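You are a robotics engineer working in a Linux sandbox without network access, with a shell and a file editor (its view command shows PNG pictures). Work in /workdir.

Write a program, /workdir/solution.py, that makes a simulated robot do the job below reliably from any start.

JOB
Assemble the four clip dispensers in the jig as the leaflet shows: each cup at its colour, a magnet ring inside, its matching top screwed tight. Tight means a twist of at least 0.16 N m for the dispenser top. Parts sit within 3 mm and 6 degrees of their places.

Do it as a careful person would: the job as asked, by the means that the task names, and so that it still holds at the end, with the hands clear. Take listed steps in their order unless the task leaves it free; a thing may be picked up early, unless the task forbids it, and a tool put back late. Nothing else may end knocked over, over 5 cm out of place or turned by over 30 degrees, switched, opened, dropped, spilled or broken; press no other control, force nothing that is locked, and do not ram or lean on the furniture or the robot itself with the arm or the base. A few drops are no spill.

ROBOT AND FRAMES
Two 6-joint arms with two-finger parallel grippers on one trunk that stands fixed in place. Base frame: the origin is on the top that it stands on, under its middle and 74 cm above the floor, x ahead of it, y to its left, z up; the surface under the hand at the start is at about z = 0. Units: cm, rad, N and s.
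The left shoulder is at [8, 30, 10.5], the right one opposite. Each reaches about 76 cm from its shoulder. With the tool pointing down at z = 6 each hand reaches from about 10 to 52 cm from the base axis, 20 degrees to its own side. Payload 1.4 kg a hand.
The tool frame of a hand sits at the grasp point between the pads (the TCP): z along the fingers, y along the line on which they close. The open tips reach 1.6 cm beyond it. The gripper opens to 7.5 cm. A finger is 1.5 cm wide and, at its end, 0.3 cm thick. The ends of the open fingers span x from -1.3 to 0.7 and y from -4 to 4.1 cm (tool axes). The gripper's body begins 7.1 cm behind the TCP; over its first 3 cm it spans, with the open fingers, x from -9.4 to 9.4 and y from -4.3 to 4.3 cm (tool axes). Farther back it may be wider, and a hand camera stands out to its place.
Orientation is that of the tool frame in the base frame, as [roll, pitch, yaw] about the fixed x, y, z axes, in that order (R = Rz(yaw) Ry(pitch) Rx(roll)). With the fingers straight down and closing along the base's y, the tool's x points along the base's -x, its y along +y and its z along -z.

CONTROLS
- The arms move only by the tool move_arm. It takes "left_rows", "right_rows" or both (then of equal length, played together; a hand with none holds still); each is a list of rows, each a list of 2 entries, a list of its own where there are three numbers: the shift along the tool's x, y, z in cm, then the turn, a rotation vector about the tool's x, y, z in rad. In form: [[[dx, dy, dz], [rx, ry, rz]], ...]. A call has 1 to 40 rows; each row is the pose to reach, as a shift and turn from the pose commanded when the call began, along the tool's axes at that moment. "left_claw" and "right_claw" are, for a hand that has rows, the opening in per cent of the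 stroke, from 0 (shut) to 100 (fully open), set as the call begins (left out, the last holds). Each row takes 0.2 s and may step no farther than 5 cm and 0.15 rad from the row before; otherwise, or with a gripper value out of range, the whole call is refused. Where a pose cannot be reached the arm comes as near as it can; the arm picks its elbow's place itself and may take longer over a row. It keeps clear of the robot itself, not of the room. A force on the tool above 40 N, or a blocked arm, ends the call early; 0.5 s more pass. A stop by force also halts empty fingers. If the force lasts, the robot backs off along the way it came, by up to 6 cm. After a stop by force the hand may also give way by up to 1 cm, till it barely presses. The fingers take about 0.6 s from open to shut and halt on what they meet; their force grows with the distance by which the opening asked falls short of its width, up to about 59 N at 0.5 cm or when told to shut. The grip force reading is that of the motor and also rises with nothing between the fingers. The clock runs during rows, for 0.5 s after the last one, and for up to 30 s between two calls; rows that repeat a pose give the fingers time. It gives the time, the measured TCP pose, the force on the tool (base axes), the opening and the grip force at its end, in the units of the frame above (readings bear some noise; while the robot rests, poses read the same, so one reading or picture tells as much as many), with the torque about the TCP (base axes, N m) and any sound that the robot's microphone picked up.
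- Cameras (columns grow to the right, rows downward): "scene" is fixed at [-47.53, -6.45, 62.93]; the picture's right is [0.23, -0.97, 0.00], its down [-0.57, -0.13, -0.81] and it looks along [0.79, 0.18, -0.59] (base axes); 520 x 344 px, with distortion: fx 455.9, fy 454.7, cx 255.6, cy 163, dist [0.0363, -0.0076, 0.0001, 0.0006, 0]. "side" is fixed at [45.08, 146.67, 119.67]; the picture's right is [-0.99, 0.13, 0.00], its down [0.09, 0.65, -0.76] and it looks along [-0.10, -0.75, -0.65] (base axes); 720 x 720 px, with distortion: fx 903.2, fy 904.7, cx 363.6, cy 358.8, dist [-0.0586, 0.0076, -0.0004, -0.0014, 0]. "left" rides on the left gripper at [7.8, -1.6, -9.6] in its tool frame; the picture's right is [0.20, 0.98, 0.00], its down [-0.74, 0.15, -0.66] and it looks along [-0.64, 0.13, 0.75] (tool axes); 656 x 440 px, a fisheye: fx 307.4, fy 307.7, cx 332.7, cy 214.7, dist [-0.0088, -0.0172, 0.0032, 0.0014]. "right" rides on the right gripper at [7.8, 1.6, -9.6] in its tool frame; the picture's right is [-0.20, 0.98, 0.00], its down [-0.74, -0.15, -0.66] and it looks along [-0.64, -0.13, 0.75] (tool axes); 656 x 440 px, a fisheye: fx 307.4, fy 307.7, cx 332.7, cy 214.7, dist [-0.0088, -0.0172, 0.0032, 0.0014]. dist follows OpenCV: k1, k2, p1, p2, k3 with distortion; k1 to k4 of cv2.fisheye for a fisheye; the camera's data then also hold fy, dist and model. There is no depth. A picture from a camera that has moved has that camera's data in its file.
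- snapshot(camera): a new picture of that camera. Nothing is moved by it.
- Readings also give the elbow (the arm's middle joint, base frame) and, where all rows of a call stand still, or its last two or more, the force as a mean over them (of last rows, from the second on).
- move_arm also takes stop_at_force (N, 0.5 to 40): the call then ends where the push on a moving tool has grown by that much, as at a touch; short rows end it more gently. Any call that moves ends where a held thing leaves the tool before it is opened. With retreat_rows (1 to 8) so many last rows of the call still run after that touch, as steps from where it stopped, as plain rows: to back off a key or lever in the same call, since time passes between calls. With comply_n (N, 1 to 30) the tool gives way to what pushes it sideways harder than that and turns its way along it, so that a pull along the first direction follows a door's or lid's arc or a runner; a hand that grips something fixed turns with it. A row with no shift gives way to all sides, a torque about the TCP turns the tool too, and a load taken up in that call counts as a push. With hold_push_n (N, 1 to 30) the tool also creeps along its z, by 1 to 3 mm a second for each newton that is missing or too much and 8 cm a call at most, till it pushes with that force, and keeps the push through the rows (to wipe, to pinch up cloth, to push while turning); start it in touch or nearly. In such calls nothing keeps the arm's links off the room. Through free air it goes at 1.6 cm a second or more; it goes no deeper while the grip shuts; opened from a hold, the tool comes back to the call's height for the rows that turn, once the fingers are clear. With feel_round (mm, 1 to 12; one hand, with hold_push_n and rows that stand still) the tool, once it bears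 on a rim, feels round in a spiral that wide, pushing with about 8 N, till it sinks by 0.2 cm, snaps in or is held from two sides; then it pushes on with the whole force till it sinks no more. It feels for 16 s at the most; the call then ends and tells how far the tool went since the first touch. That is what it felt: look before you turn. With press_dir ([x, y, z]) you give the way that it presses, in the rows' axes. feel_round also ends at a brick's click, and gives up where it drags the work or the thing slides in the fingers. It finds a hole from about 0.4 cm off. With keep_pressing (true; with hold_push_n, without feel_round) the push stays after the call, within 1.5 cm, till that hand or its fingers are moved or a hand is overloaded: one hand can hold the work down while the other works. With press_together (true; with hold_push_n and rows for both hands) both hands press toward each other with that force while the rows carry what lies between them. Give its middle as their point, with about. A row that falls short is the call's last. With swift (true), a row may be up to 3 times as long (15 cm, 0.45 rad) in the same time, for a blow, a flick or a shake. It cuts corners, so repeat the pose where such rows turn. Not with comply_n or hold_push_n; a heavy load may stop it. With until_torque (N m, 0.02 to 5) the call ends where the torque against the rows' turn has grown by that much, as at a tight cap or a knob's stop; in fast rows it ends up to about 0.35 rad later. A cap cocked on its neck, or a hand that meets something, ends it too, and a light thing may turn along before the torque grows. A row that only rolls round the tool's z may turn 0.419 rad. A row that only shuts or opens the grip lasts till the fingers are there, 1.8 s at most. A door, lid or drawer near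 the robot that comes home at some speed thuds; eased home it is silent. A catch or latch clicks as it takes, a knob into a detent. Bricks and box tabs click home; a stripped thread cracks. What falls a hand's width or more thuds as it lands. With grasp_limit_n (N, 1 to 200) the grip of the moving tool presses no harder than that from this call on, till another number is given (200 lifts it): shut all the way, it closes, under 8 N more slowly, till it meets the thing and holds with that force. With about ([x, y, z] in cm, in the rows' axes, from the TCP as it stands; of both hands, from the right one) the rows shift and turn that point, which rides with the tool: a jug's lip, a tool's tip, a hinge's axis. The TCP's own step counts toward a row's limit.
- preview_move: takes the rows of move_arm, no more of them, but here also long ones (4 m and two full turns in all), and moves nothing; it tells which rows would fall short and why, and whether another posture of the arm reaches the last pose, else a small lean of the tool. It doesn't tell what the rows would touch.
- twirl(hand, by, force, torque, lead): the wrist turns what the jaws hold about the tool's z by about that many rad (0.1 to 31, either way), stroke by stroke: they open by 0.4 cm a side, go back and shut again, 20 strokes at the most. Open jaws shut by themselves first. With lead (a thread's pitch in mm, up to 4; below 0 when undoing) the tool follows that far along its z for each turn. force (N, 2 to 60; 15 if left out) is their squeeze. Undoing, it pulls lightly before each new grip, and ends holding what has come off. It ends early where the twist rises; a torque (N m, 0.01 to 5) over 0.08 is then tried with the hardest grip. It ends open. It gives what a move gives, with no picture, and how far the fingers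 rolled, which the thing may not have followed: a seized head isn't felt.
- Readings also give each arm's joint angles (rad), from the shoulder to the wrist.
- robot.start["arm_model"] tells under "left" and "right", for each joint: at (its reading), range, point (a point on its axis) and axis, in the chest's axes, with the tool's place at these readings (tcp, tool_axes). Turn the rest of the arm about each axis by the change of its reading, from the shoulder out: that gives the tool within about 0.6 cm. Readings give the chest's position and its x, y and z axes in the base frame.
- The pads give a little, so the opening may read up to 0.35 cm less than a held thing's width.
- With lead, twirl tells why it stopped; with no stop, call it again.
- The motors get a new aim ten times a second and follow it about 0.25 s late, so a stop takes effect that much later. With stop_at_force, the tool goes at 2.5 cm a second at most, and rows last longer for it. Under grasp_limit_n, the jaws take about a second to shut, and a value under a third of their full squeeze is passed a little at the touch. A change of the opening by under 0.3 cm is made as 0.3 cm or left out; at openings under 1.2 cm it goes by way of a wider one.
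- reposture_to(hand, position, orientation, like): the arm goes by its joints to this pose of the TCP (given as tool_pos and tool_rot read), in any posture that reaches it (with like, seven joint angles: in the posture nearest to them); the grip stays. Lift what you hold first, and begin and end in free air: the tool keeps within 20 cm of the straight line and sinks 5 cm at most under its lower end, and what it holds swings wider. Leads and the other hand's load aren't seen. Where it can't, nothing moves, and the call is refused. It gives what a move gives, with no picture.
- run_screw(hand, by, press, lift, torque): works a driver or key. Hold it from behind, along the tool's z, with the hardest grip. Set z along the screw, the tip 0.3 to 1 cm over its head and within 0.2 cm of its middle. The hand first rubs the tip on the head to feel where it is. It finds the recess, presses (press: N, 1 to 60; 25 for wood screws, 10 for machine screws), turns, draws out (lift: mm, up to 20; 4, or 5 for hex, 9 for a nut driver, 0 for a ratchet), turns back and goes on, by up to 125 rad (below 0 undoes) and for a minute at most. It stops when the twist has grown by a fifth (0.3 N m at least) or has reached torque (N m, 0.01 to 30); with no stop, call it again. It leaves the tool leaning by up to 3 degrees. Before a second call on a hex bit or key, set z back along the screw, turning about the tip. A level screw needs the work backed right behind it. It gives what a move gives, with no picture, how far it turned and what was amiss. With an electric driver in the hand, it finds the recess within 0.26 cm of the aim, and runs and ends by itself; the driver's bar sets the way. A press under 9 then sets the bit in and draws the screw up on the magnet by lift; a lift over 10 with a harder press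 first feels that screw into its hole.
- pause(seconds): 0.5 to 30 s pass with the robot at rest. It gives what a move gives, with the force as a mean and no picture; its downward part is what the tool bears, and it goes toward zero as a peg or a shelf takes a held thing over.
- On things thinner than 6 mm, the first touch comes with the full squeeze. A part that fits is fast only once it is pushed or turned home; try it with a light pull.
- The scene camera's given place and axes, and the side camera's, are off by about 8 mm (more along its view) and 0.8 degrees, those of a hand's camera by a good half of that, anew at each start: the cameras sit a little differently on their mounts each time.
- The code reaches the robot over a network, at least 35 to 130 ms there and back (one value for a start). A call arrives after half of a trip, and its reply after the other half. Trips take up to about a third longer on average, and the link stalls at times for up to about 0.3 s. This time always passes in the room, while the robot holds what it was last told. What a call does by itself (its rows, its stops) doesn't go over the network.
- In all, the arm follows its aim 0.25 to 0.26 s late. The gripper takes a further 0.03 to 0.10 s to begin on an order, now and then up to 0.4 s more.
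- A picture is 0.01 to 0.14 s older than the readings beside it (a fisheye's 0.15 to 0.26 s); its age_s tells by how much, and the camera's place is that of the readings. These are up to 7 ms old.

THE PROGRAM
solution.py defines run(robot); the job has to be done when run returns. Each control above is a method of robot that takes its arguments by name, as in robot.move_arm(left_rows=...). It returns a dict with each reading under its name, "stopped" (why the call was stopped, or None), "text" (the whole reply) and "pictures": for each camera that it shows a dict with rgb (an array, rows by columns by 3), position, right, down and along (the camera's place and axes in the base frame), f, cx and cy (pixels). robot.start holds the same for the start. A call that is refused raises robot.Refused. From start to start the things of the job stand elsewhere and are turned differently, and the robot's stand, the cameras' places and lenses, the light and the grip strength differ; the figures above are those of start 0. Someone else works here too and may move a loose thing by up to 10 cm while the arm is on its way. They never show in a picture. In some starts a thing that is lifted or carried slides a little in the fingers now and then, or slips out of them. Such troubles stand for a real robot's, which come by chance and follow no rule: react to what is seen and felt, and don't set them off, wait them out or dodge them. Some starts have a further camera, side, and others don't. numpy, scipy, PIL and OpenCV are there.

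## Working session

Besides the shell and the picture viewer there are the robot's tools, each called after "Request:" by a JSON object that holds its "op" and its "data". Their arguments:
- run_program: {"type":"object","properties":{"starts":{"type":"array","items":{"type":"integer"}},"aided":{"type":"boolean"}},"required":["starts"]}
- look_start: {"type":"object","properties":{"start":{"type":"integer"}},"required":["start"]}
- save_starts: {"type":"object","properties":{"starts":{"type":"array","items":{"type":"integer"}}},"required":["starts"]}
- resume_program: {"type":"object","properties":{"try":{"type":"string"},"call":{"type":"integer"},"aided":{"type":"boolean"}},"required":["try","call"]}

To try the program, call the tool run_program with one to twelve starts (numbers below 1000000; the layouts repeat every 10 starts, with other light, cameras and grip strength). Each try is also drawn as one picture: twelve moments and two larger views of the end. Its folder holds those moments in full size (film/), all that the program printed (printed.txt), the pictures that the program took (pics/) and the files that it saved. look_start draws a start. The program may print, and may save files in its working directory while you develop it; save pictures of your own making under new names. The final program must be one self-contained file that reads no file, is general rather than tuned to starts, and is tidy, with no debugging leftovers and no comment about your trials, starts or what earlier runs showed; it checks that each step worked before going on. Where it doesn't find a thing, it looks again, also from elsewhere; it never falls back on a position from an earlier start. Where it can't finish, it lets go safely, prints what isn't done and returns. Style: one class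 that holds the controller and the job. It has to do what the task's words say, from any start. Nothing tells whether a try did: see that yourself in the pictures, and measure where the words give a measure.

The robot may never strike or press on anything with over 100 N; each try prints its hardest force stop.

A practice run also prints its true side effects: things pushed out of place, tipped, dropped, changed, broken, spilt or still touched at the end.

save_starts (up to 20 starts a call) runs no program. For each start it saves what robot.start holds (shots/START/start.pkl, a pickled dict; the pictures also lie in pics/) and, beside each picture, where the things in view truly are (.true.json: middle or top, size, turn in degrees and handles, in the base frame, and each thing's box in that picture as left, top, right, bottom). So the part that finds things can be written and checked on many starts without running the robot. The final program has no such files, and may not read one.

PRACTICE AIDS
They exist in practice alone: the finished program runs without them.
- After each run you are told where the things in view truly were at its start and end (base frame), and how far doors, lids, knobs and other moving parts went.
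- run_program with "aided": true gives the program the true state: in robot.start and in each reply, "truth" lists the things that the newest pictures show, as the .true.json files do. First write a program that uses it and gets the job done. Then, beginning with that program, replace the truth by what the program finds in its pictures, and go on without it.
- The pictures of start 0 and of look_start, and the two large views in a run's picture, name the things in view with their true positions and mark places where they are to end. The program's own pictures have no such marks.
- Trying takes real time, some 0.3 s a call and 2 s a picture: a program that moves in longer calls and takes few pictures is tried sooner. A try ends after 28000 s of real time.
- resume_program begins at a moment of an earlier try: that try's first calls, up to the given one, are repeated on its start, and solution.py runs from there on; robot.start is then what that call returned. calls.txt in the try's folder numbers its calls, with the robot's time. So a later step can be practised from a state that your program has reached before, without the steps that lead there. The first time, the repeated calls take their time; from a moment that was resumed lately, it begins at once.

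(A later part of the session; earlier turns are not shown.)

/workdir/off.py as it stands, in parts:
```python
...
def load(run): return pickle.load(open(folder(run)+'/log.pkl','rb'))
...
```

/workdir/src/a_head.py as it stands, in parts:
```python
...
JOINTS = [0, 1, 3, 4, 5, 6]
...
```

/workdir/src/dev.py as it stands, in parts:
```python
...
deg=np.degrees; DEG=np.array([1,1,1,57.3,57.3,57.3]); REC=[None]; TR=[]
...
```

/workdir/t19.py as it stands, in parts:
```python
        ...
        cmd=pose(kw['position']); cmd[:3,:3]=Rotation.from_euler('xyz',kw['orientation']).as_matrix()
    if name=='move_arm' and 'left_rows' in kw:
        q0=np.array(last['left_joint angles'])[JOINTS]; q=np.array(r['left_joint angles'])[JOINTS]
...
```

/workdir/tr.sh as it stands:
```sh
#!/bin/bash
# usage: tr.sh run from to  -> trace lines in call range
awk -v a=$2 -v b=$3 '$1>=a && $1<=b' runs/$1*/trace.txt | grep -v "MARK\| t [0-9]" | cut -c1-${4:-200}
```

View /workdir/v/a.png

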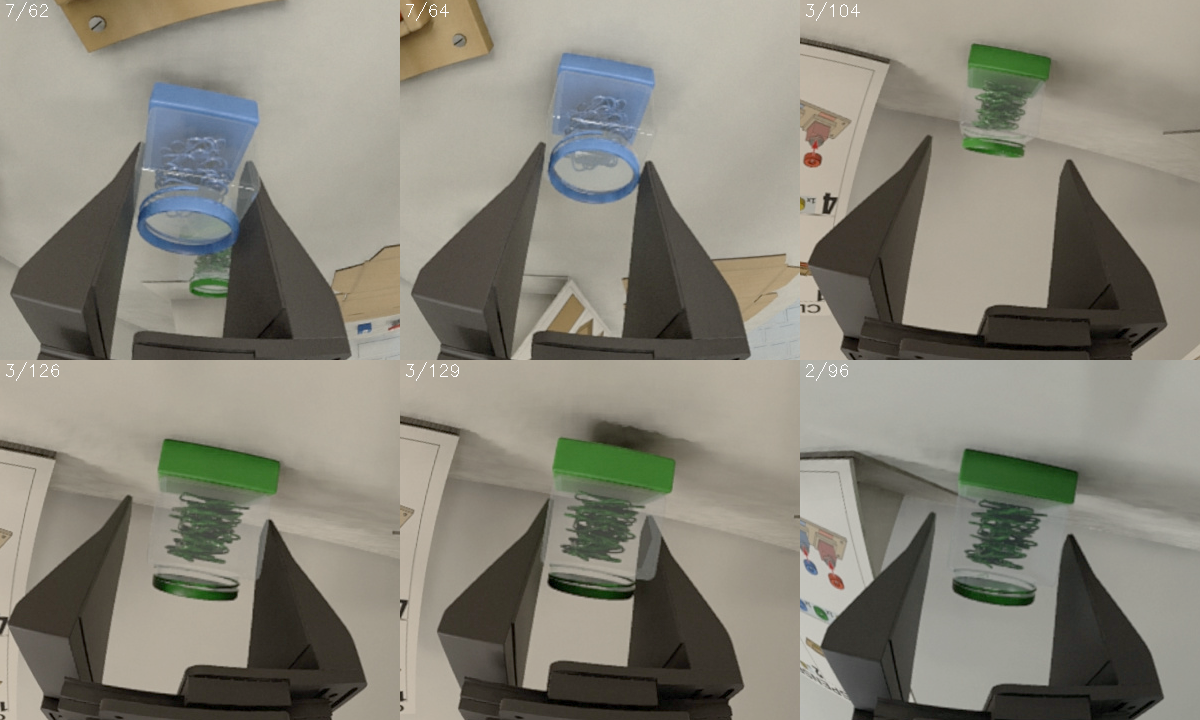

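```bash
cd /workdir && python3 - <<'E'
from off import *
for s,n in ((0,552),(4,307),(8,372),(9,369)):
    log=load(f'019_start{s}')
    for k in range(n-1,n+2):
        r=log[k][2]
        if 'out of reach' in r.get('text',''): print(s,k,r['left_tool_pos'],deg(np.array(r['left_joint angles'])[JOINTS]).round(),'|',r['text'].split('chest axes')[1].split('\n',1)[1][:500])
E
for a in "0 540 556" "4 300 310" "8 366 375" "9 355 374" "6 408 416"; do set -- $a; echo == $1; ./tr.sh 019_start$1 $2 $3 150 | grep -v "TRUTH\|  look\|STOP"; done
```

```text
== 0
542  top True 453.87 True 60/0.97 [-0.14 -0.12  4.93] true-est [ 0.06  0.01 -0.13] tilt 0
542 PICK left top blue [50.52  9.35] yaw -54.89 tilt 6.88 room 1.41
542 travel left [50.02 10.06  6.99] 38 short -0.64 zmax 12.53
545 TROUBLE the top is no longer where it was
549 PICK left top red [ 10.07 -17.41] yaw -100.09 tilt 22.50 room 1.24
549 travel left [ 10.5  -15.01   6.54] 28 short -1.42 zmax 11.66
553 TROUBLE the left arm was stopped: out of reach
== 4
301  stroke 206.26 turned 460.18 False T [0.07, 0.05, 0.01] [-0.7, 0.8, -0.1] 4.58 true-est [0.08 0.08 0.2 ] tilt 0
302  tighten 4.01 0.46 [0.01, 0.0, 0.44] None
306  top True 460.18 True 57/0.92 [-0.17  0.1   4.96] true-est [ 0.17 -0.06 -0.16] tilt 0
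306 PICK left top red [ 16.92 -20.7 ] yaw -77.86 tilt 22.50 room 1.23
306 travel left [ 16.41 -18.32   6.53] 47 short 0.90 zmax 11.93
308 TROUBLE the left arm was stopped: out of reach
== 8
369  top True 453.30 True 60/0.97 [ 0.02 -0.12  4.83] true-est [ 0.05  0.03 -0.03] tilt 0
369 PICK left top red [ 10.6  -18.05] yaw -114.53 tilt 22.50 room 1.24
369 travel left [ 11.61 -15.84   6.54] 30 short -0.08 zmax 11.96
373 TROUBLE the left arm was stopped: out of reach
== 9
358  top True 452.69 True 59/0.95 [-0.18 -0.09  4.89] true-est [ 0.11  0.03 -0.09] tilt 0
358 PICK left top red [ 18.7  -22.71] yaw -61.47 tilt 30.00 room 1.15
358 travel left [ 17.2  -19.96   6.17] 45 short -0.37 zmax 12.25
361 TROUBLE the top is no longer where it was
365 travel left [ 16.82 -14.94  13.  ] 45 short -0.20 zmax 12.98
368   new top red [ 18.4  -23.49] -0.00 48 0.77 []
368 PICK left top red [ 18.4  -23.49] yaw -46.96 tilt 30.00 room 1.17
368 travel left [ 16.26 -21.2    6.19] 28 short 0.24 zmax 19.28
370 TROUBLE the left arm was stopped: out of reach
373 TROUBLE it found no way there; nothing moved
373 TROUBLE it found no way there; nothing moved
373 TROUBLE it found no way there; nothing moved
373 TROUBLE it found no way there; nothing moved
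373 TROUBLE it found no way there; nothing moved
373 TROUBLE it found no way there; nothing moved
373 TROUBLE it found no way there; nothing moved
373 TROUBLE it found no way there; nothing moved
373 TROUBLE it found no way there; nothing moved
373 TROUBLE it found no way there; nothing moved
373 TROUBLE it found no way there; nothing moved
373 TROUBLE it found no way there; nothing moved
373 TROUBLE it found no way there; nothing moved
373 TROUBLE it found no way there; nothing moved
373 TROUBLE it found no way there; nothing moved
373 TROUBLE it found no way there; nothing moved
373 TROUBLE it found no way there; nothing moved
373 TROUBLE it found no way there; nothing moved
373 TROUBLE it found no way there; nothing moved
373 TROUBLE it found no way there; nothing moved
373 TROUBLE it found no way there; nothing moved
373 TROUBLE it found no way there; nothing moved
373 TROUBLE it found no way there; nothing moved
373 TROUBLE it found no way there; nothing moved
373 TROUBLE it found no way there; nothing moved
373 TROUBLE it found no way there; nothing moved
373 TROUBLE it found no way there; nothing moved
373 TROUBLE it found no way there; nothing moved
373 TROUBLE it found no way there; nothing moved
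373 TROUBLE it found no way there; nothing moved
373 TROUBLE it found no way there; nothing moved
373 TROUBLE it found no way there; nothing moved
373 TROUBLE it found no way there; nothing moved
373 TROUBLE it found no way there; nothing moved
373 TROUBLE it found no way there; nothing moved
373 TROUBLE it found no way there; nothing moved
373 TROUBLE it found no way there; nothing moved
373 TROUBLE it found no way there; nothing moved
373 TROUBLE it found no way there; nothing moved
373 TROUBLE it found no way there; nothing moved
373 TROUBLE it found no way there; nothing moved
373 TROUBLE it found no way there; nothing moved
373 TROUBLE it found no way there; nothing moved
373 TROUBLE it found no way there; nothing moved
373 TROUBLE it found no way there; nothing moved
373 TROUBLE it found no way there; nothing moved
373 TROUBLE it found no way there; nothing moved
373 TROUBLE it found no way there; nothing moved
373 TROUBLE it found no way there; nothing moved
373 TROUBLE it found no way there; nothing moved
373 TROUBLE it found no way there; nothing moved
373 TROUBLE it found no way there; nothing moved
373 TROUBLE it found no way there; nothing moved
373 TROUBLE it found no way there; nothing moved
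373 TROUBLE it found no way there; nothing moved
373 TROUBLE it found no way there; nothing moved
373 TROUBLE it found no way there; nothing moved
373 TROUBLE it found no way there; nothing moved
373 TROUBLE it found no way there; nothing moved
373 TROUBLE it found no way there; nothing moved
373 TROUBLE it found no way there; nothing moved
373 TROUBLE it found no way there; nothing moved
373 TROUBLE it found no way there; nothing moved
373 TROUBLE it found no way there; nothing moved
373 TROUBLE it found no way there; nothing moved
373 TROUBLE it found no way there; nothing moved
373 TROUBLE it found no way there; nothing moved
373 TROUBLE it found no way there; nothing moved
373 TROUBLE it found no way there; nothing moved
373 travel left [31. 19. 17.] 19 short -0.20 zmax 16.92
== 6
409  stroke 206.26 turned 469.33 False T [0.02, -0.04, 0.01] [-0.7, -0.5, 1.1] 4.48 true-est [ 0.11 -0.03  0.1 ] tilt 0
410  tighten 4.01 0.74 [-0.03, -0.05, 0.46] None
414  top True 469.33 True 59/0.95 [0.01 0.1  4.91] true-est [ 0.09 -0.11 -0.11] tilt 0
414 PICK left top red [ 20.67 -25.26] yaw -75.14 tilt 30.00 room 1.06
414 TROUBLE the left arm has no free wayTraceback (most recent call last):
  File "<stdin>", line 6, in <module>
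IndexError: list index out of range
```

```bash
cd /workdir && sed -i 's/| cut -c1/| uniq | cut -c1/' tr.sh && python3 - <<'E'
from off import *
for s in (0,4,8,9):
    log=load(f'019_start{s}'); c=0
    for k,(nm,kw,r) in enumerate(log):
        if 'out of reach' in r.get('text','') and c<1:
            c+=1; t=r['text']; i=t.index('out of reach'); print(s,k,len(kw['left_rows']),r['left_tool_pos'],deg(np.array(r['left_joint angles'])[JOINTS]).round(),r['left_elbow'],'|',t[max(0,i-160):i+260].replace('\n',' / '))
E
./tr.sh 019_start0 549 553 150; ./tr.sh 019_start0 440 545 150 | grep "new"
```

```text
0 552 9 [9.63, -16.85, 4.16] [ 85.  34.  81.  43.  84. -14.] [7.49, 13.49, 32.49] | ] / left_gripper_width: 6.4 / left_gripper_force: 0.1 / left_joint angles: [1.48, 0.585, 0.0, 1.408, 0.742, 1.468, -0.244] / left_elbow: [7.49, 13.49, 32.49] / left hand out of reach, approached as far as the arm can: row 5 (row 5: the arm would meet the robot's body; short by 0.5 cm and 0.0 rad) / right_tool_pos: [30.57, -29.46, 12.73] / right_tool_rot: [3.127, -0.002, 3.134] / right_wrist_force: [-0.1, 0.1, -0.3] / right_ft_torque: 
4 307 40 [15.51, -15.98, 8.37] [78. 35. 68. 56. 90.  1.] [9.5, 13.19, 32.09] | ] / left_gripper_width: 6.47 / left_gripper_force: 0.0 / left_joint angles: [1.365, 0.611, 0.0, 1.192, 0.969, 1.567, 0.009] / left_elbow: [9.5, 13.19, 32.09] / left hand out of reach, approached as far as the arm can: row 40 (row 40: the arm would meet the other arm; short by 0.8 cm and 0.0 rad) / right_tool_pos: [38.85, -21.97, 12.49] / right_tool_rot: [3.133, -0.011, -3.136] / right_wrist_force: [0.2, -0.4, -0.6] / right_ft_torque: 
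8 372 9 [10.23, -17.27, 3.48] [ 83.  36.  79.  44.  77. -29.] [8.2, 12.81, 32.01] | ] / left_gripper_width: 6.48 / left_gripper_force: 0.0 / left_joint angles: [1.445, 0.621, 0.0, 1.375, 0.768, 1.34, -0.501] / left_elbow: [8.2, 12.81, 32.01] / left hand out of reach, approached as far as the arm can: row 5 (row 5: the arm would meet the robot's body; short by 1.0 cm and 0.035 rad) / right_tool_pos: [30.6, -29.42, 12.74] / right_tool_rot: [3.129, 0.0, -3.141] / right_wrist_force: [-0.1, 0.0, 0.6] / right_ft_torque: [0
9 369 31 [16.4, -15.12, 14.89] [78. 46. 34. 84. 91. -1.] [10.49, 9.58, 29.0] | ] / left_gripper_width: 6.44 / left_gripper_force: 0.1 / left_joint angles: [1.354, 0.796, 0.0, 0.597, 1.47, 1.593, -0.024] / left_elbow: [10.49, 9.58, 29.0] / left hand out of reach, approached as far as the arm can: row 3 (row 3: the arm would meet the other arm; short by 1.7 cm and 0.035 rad) / right_tool_pos: [30.55, -29.49, 12.69] / right_tool_rot: [3.129, -0.005, 3.135] / right_wrist_force: [-0.2, 0.3, -0.4] / right_ft_torque: [
549   look 22  [-0.28  0.01  0.19  0.37  0.43 -0.22]
549 PICK left top red [ 10.07 -17.41] yaw -100.09 tilt 22.50 room 1.24
549 travel left [ 10.5  -15.01   6.54] 28 short -1.42 zmax 11.66
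551   look 0 tr58/0.94 [ 0.09  0.03 -0.9   0.88 -0.62  0.02]
552 STOP None | t: 987.4 left_tool_pos: [9.63, -16.85, 4.16] left_tool_rot: [3.136, 0.419, 1.396] left_wrist_force: [0.5, -0.5, 1.8] left_ft_torque: [
553 TROUBLE the left arm was stopped: out of reach
553    TRUTH c[46.3,19.5,3.8]/0 r[33.6,6.7,6.8]/0 c[39.9,13.1,3.8]/0 r[27.2,0.4,6.8]/0 c[33.6,6.7,3.8]/0 r[39.8,13.1,6.8]/0 c[27.2,0.3,3.8]/0 r[46.3,1
```

```bash
cd /workdir && grep -n "new top blue" runs/019_start0/trace.txt | cut -c1-150; for s in 0 1 2 3 4 5 6 7 8 9; do echo "$s: $(grep 'new ' runs/019_start$s/trace.txt | awk '$1>10' | grep -v '\[\]$' | awk '{printf "%s %s-%s %s%s%s; ", $1,$3,$4,$5,$6,$7}' | cut -c1-420)"; done; ./tr.sh 019_start5 19 42 170 | grep -v "  load \|  look"
```

```text
528:382   new top blue [50.52  9.35] 0.00 39 0.63 []
0: 
1: 127 ring-black [26.2630.44]0.00; 
2: 218 ring-black [44.8826.96]-0.00; 262 cup-green [67.1223.76]34.74; 278 cup-green [64.6526.94]29.26; 302 cup-green [67.1323.71]31.49; 314 cup-green [64.9226.43]60.60; 346 cup-green [66.4223.74]29.84; 362 cup-green [64.8326.72]64.12; 376 cup-green [68.3122.6]; 384 cup-green [64.3527.05]30.89; 400 cup-green [66.5523.69]32.70; 408 cup-green [64.3627.21]32.09; 426 cup-green [66.4524.13]31.89; 434 cup-green [64.427.27]33.1
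3: 
4: 31 cup-red [43.7249.66]63.81; 
5: 51 ring-black [43.30.09]-0.00; 125 top-red [44.385.97]0.00; 165 ring-black [29.0420.36]0.00; 332 top-red [28.01-18.16]; 
6: 
7: 
8: 133 ring-black [37.0330.42]0.00; 
9: 24 ring-black [24.7121.09]-0.00; 
20      held [0.16 0.05 3.81] true-est [ 1.61 -1.51  0.01] tilt 0
20    TRUTH c[49.2,33.3,4.4]/0
20  suits 0.07 0.13 1.04
20 OVER cup yellow 0.00
20 travel left [27.33  0.59  7.81] 52 short -0.20 zmax 8.63
23      held [0.16 0.   3.82] true-est [-1.32 -1.55 -0.27] tilt 1
23  line_up 0 miss [-0.32  0.35  0.03 -2.73 -2.88  0.72] h 2.17 rest tilt 5.11 [ 0.    3.64  0.    1.12 -0.04  0.72]
25      held [0.16 0.   3.82] true-est [-1.25 -1.39 -0.11] tilt 2
25  line_up 1 miss [ 0.01  0.01 -0.   -0.54 -0.33 -0.25] h 0.41 rest tilt 0.63 [ 0.    0.69  0.   -0.01 -0.03 -0.25]
27      held [0.11 0.02 3.8 ] true-est [-1.25 -1.31 -0.21] tilt 2
27 TROUBLE the cup rests on the pocket's rim
27    TRUTH c[26.0,-1.1,5.0]/2
30      held [0.16 0.01 3.82] true-est [-0.93 -0.95 -0.26] tilt 2
30   new top red [ 28.85 -17.33] 0.00 62 1.00 []
30  suits 0.07 0.14 0.86
30 OVER cup yellow 0.00
30 travel left [27.33  0.59  7.82] 4 short -0.20 zmax 8.08
32      held [0.16 0.01 3.82] true-est [-0.84 -0.93 -0.09] tilt 2
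32  line_up 0 miss [ 0.29  0.08 -0.01 -2.15 -0.91  0.18] h 1.78 rest tilt 2.52 [ 0.    2.97  0.   -0.23  0.98  0.05]
34      held [0.16 0.   3.83] true-est [-0.84 -0.91 -0.01] tilt 2
34  line_up 1 miss [ 0.03 -0.03 -0.01  0.04 -0.01 -0.02] h 0.61 rest tilt 0.14 [ 0.    1.01  0.   -0.11  0.02 -0.03]
36      held [0.07 0.02 3.82] true-est [-0.99 -0.93 -0.06] tilt 1
36 TROUBLE the cup rests on the pocket's rim
36    TRUTH c[26.3,-0.6,5.0]/1
39      held [ 0.16 -0.    3.83] true-est [-0.36 -0.44  0.12] tilt 1
39  suits 0.06 0.15 0.80
39 OVER cup yellow 0.00
39 travel left [27.31  0.59  7.82] 4 short -0.15 zmax 8.00
41      held [ 0.16 -0.    3.83] true-est [0.1  0.01 0.05] tilt 1
41  line_up 0 miss [ 0.53  0.52  0.01 -2.78 -1.81  0.06] h 2.15 rest tilt 4.39 [ 0.    3.52  0.    0.26  2.44 -0.21]
```

```bash
cd /workdir && ls && wc -l src/* && cat mk ed.py tr.sh
```

```text
__pycache__
crop.py
ed.py
fit0.py
fit003.pkl
fit003b.pkl
geo.py
lib0.py
mk
mont.py
off.py
pics
runs
shots
show.py
solution.py
src
src_ctx3
start0
t1.py
t10.py
t11.py
t12.py
t13.py
t14.py
t15.py
t16.py
t17.py
t18.py
t19.py
t2.py
t20.py
t21.py
t22.py
t23.py
t24.py
t25.py
t26.py
t2b.py
t3.py
t30.py
t31.py
t32.py
t33.py
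t34.py
t4.py
t5.py
t6.py
t7.py
t8.py
t9.py
tr.sh
v
  594 src/a_head.py
  483 src/b_ctrl.py
  472 src/c_job.py
   47 src/dev.py
   29 src/exp1.py
   17 src/exp2.py
   11 src/exp3.py
   13 src/exp4.py
   24 src/exp5.py
   33 src/exp6.py
   22 src/exp7.py
    8 src/full.py
   12 src/quick.py
 1765 total
#!/bin/bash
cd /workdir/src; cat a_head.py b_ctrl.py c_job.py dev.py $1.py > ../solution.py; python3 -m py_compile ../solution.py
def edit(f,*pairs):
    p='/workdir/src/'+f; s=open(p).read()
    for a,b in zip(pairs[::2],pairs[1::2]):
        if isinstance(a,tuple):
            i=s.index(a[0]); k=s.index(a[1],i) if a[1] else len(s); s=s[:i]+b+s[k:]
        else:
            assert s.count(a)==1,(s.count(a),a); s=s.replace(a,b)
    open(p,'w').write(s)
#!/bin/bash
# usage: tr.sh run from to  -> trace lines in call range
awk -v a=$2 -v b=$3 '$1>=a && $1<=b' runs/$1*/trace.txt | grep -v "MARK\| t [0-9]" | uniq | cut -c1-${4:-200}
```

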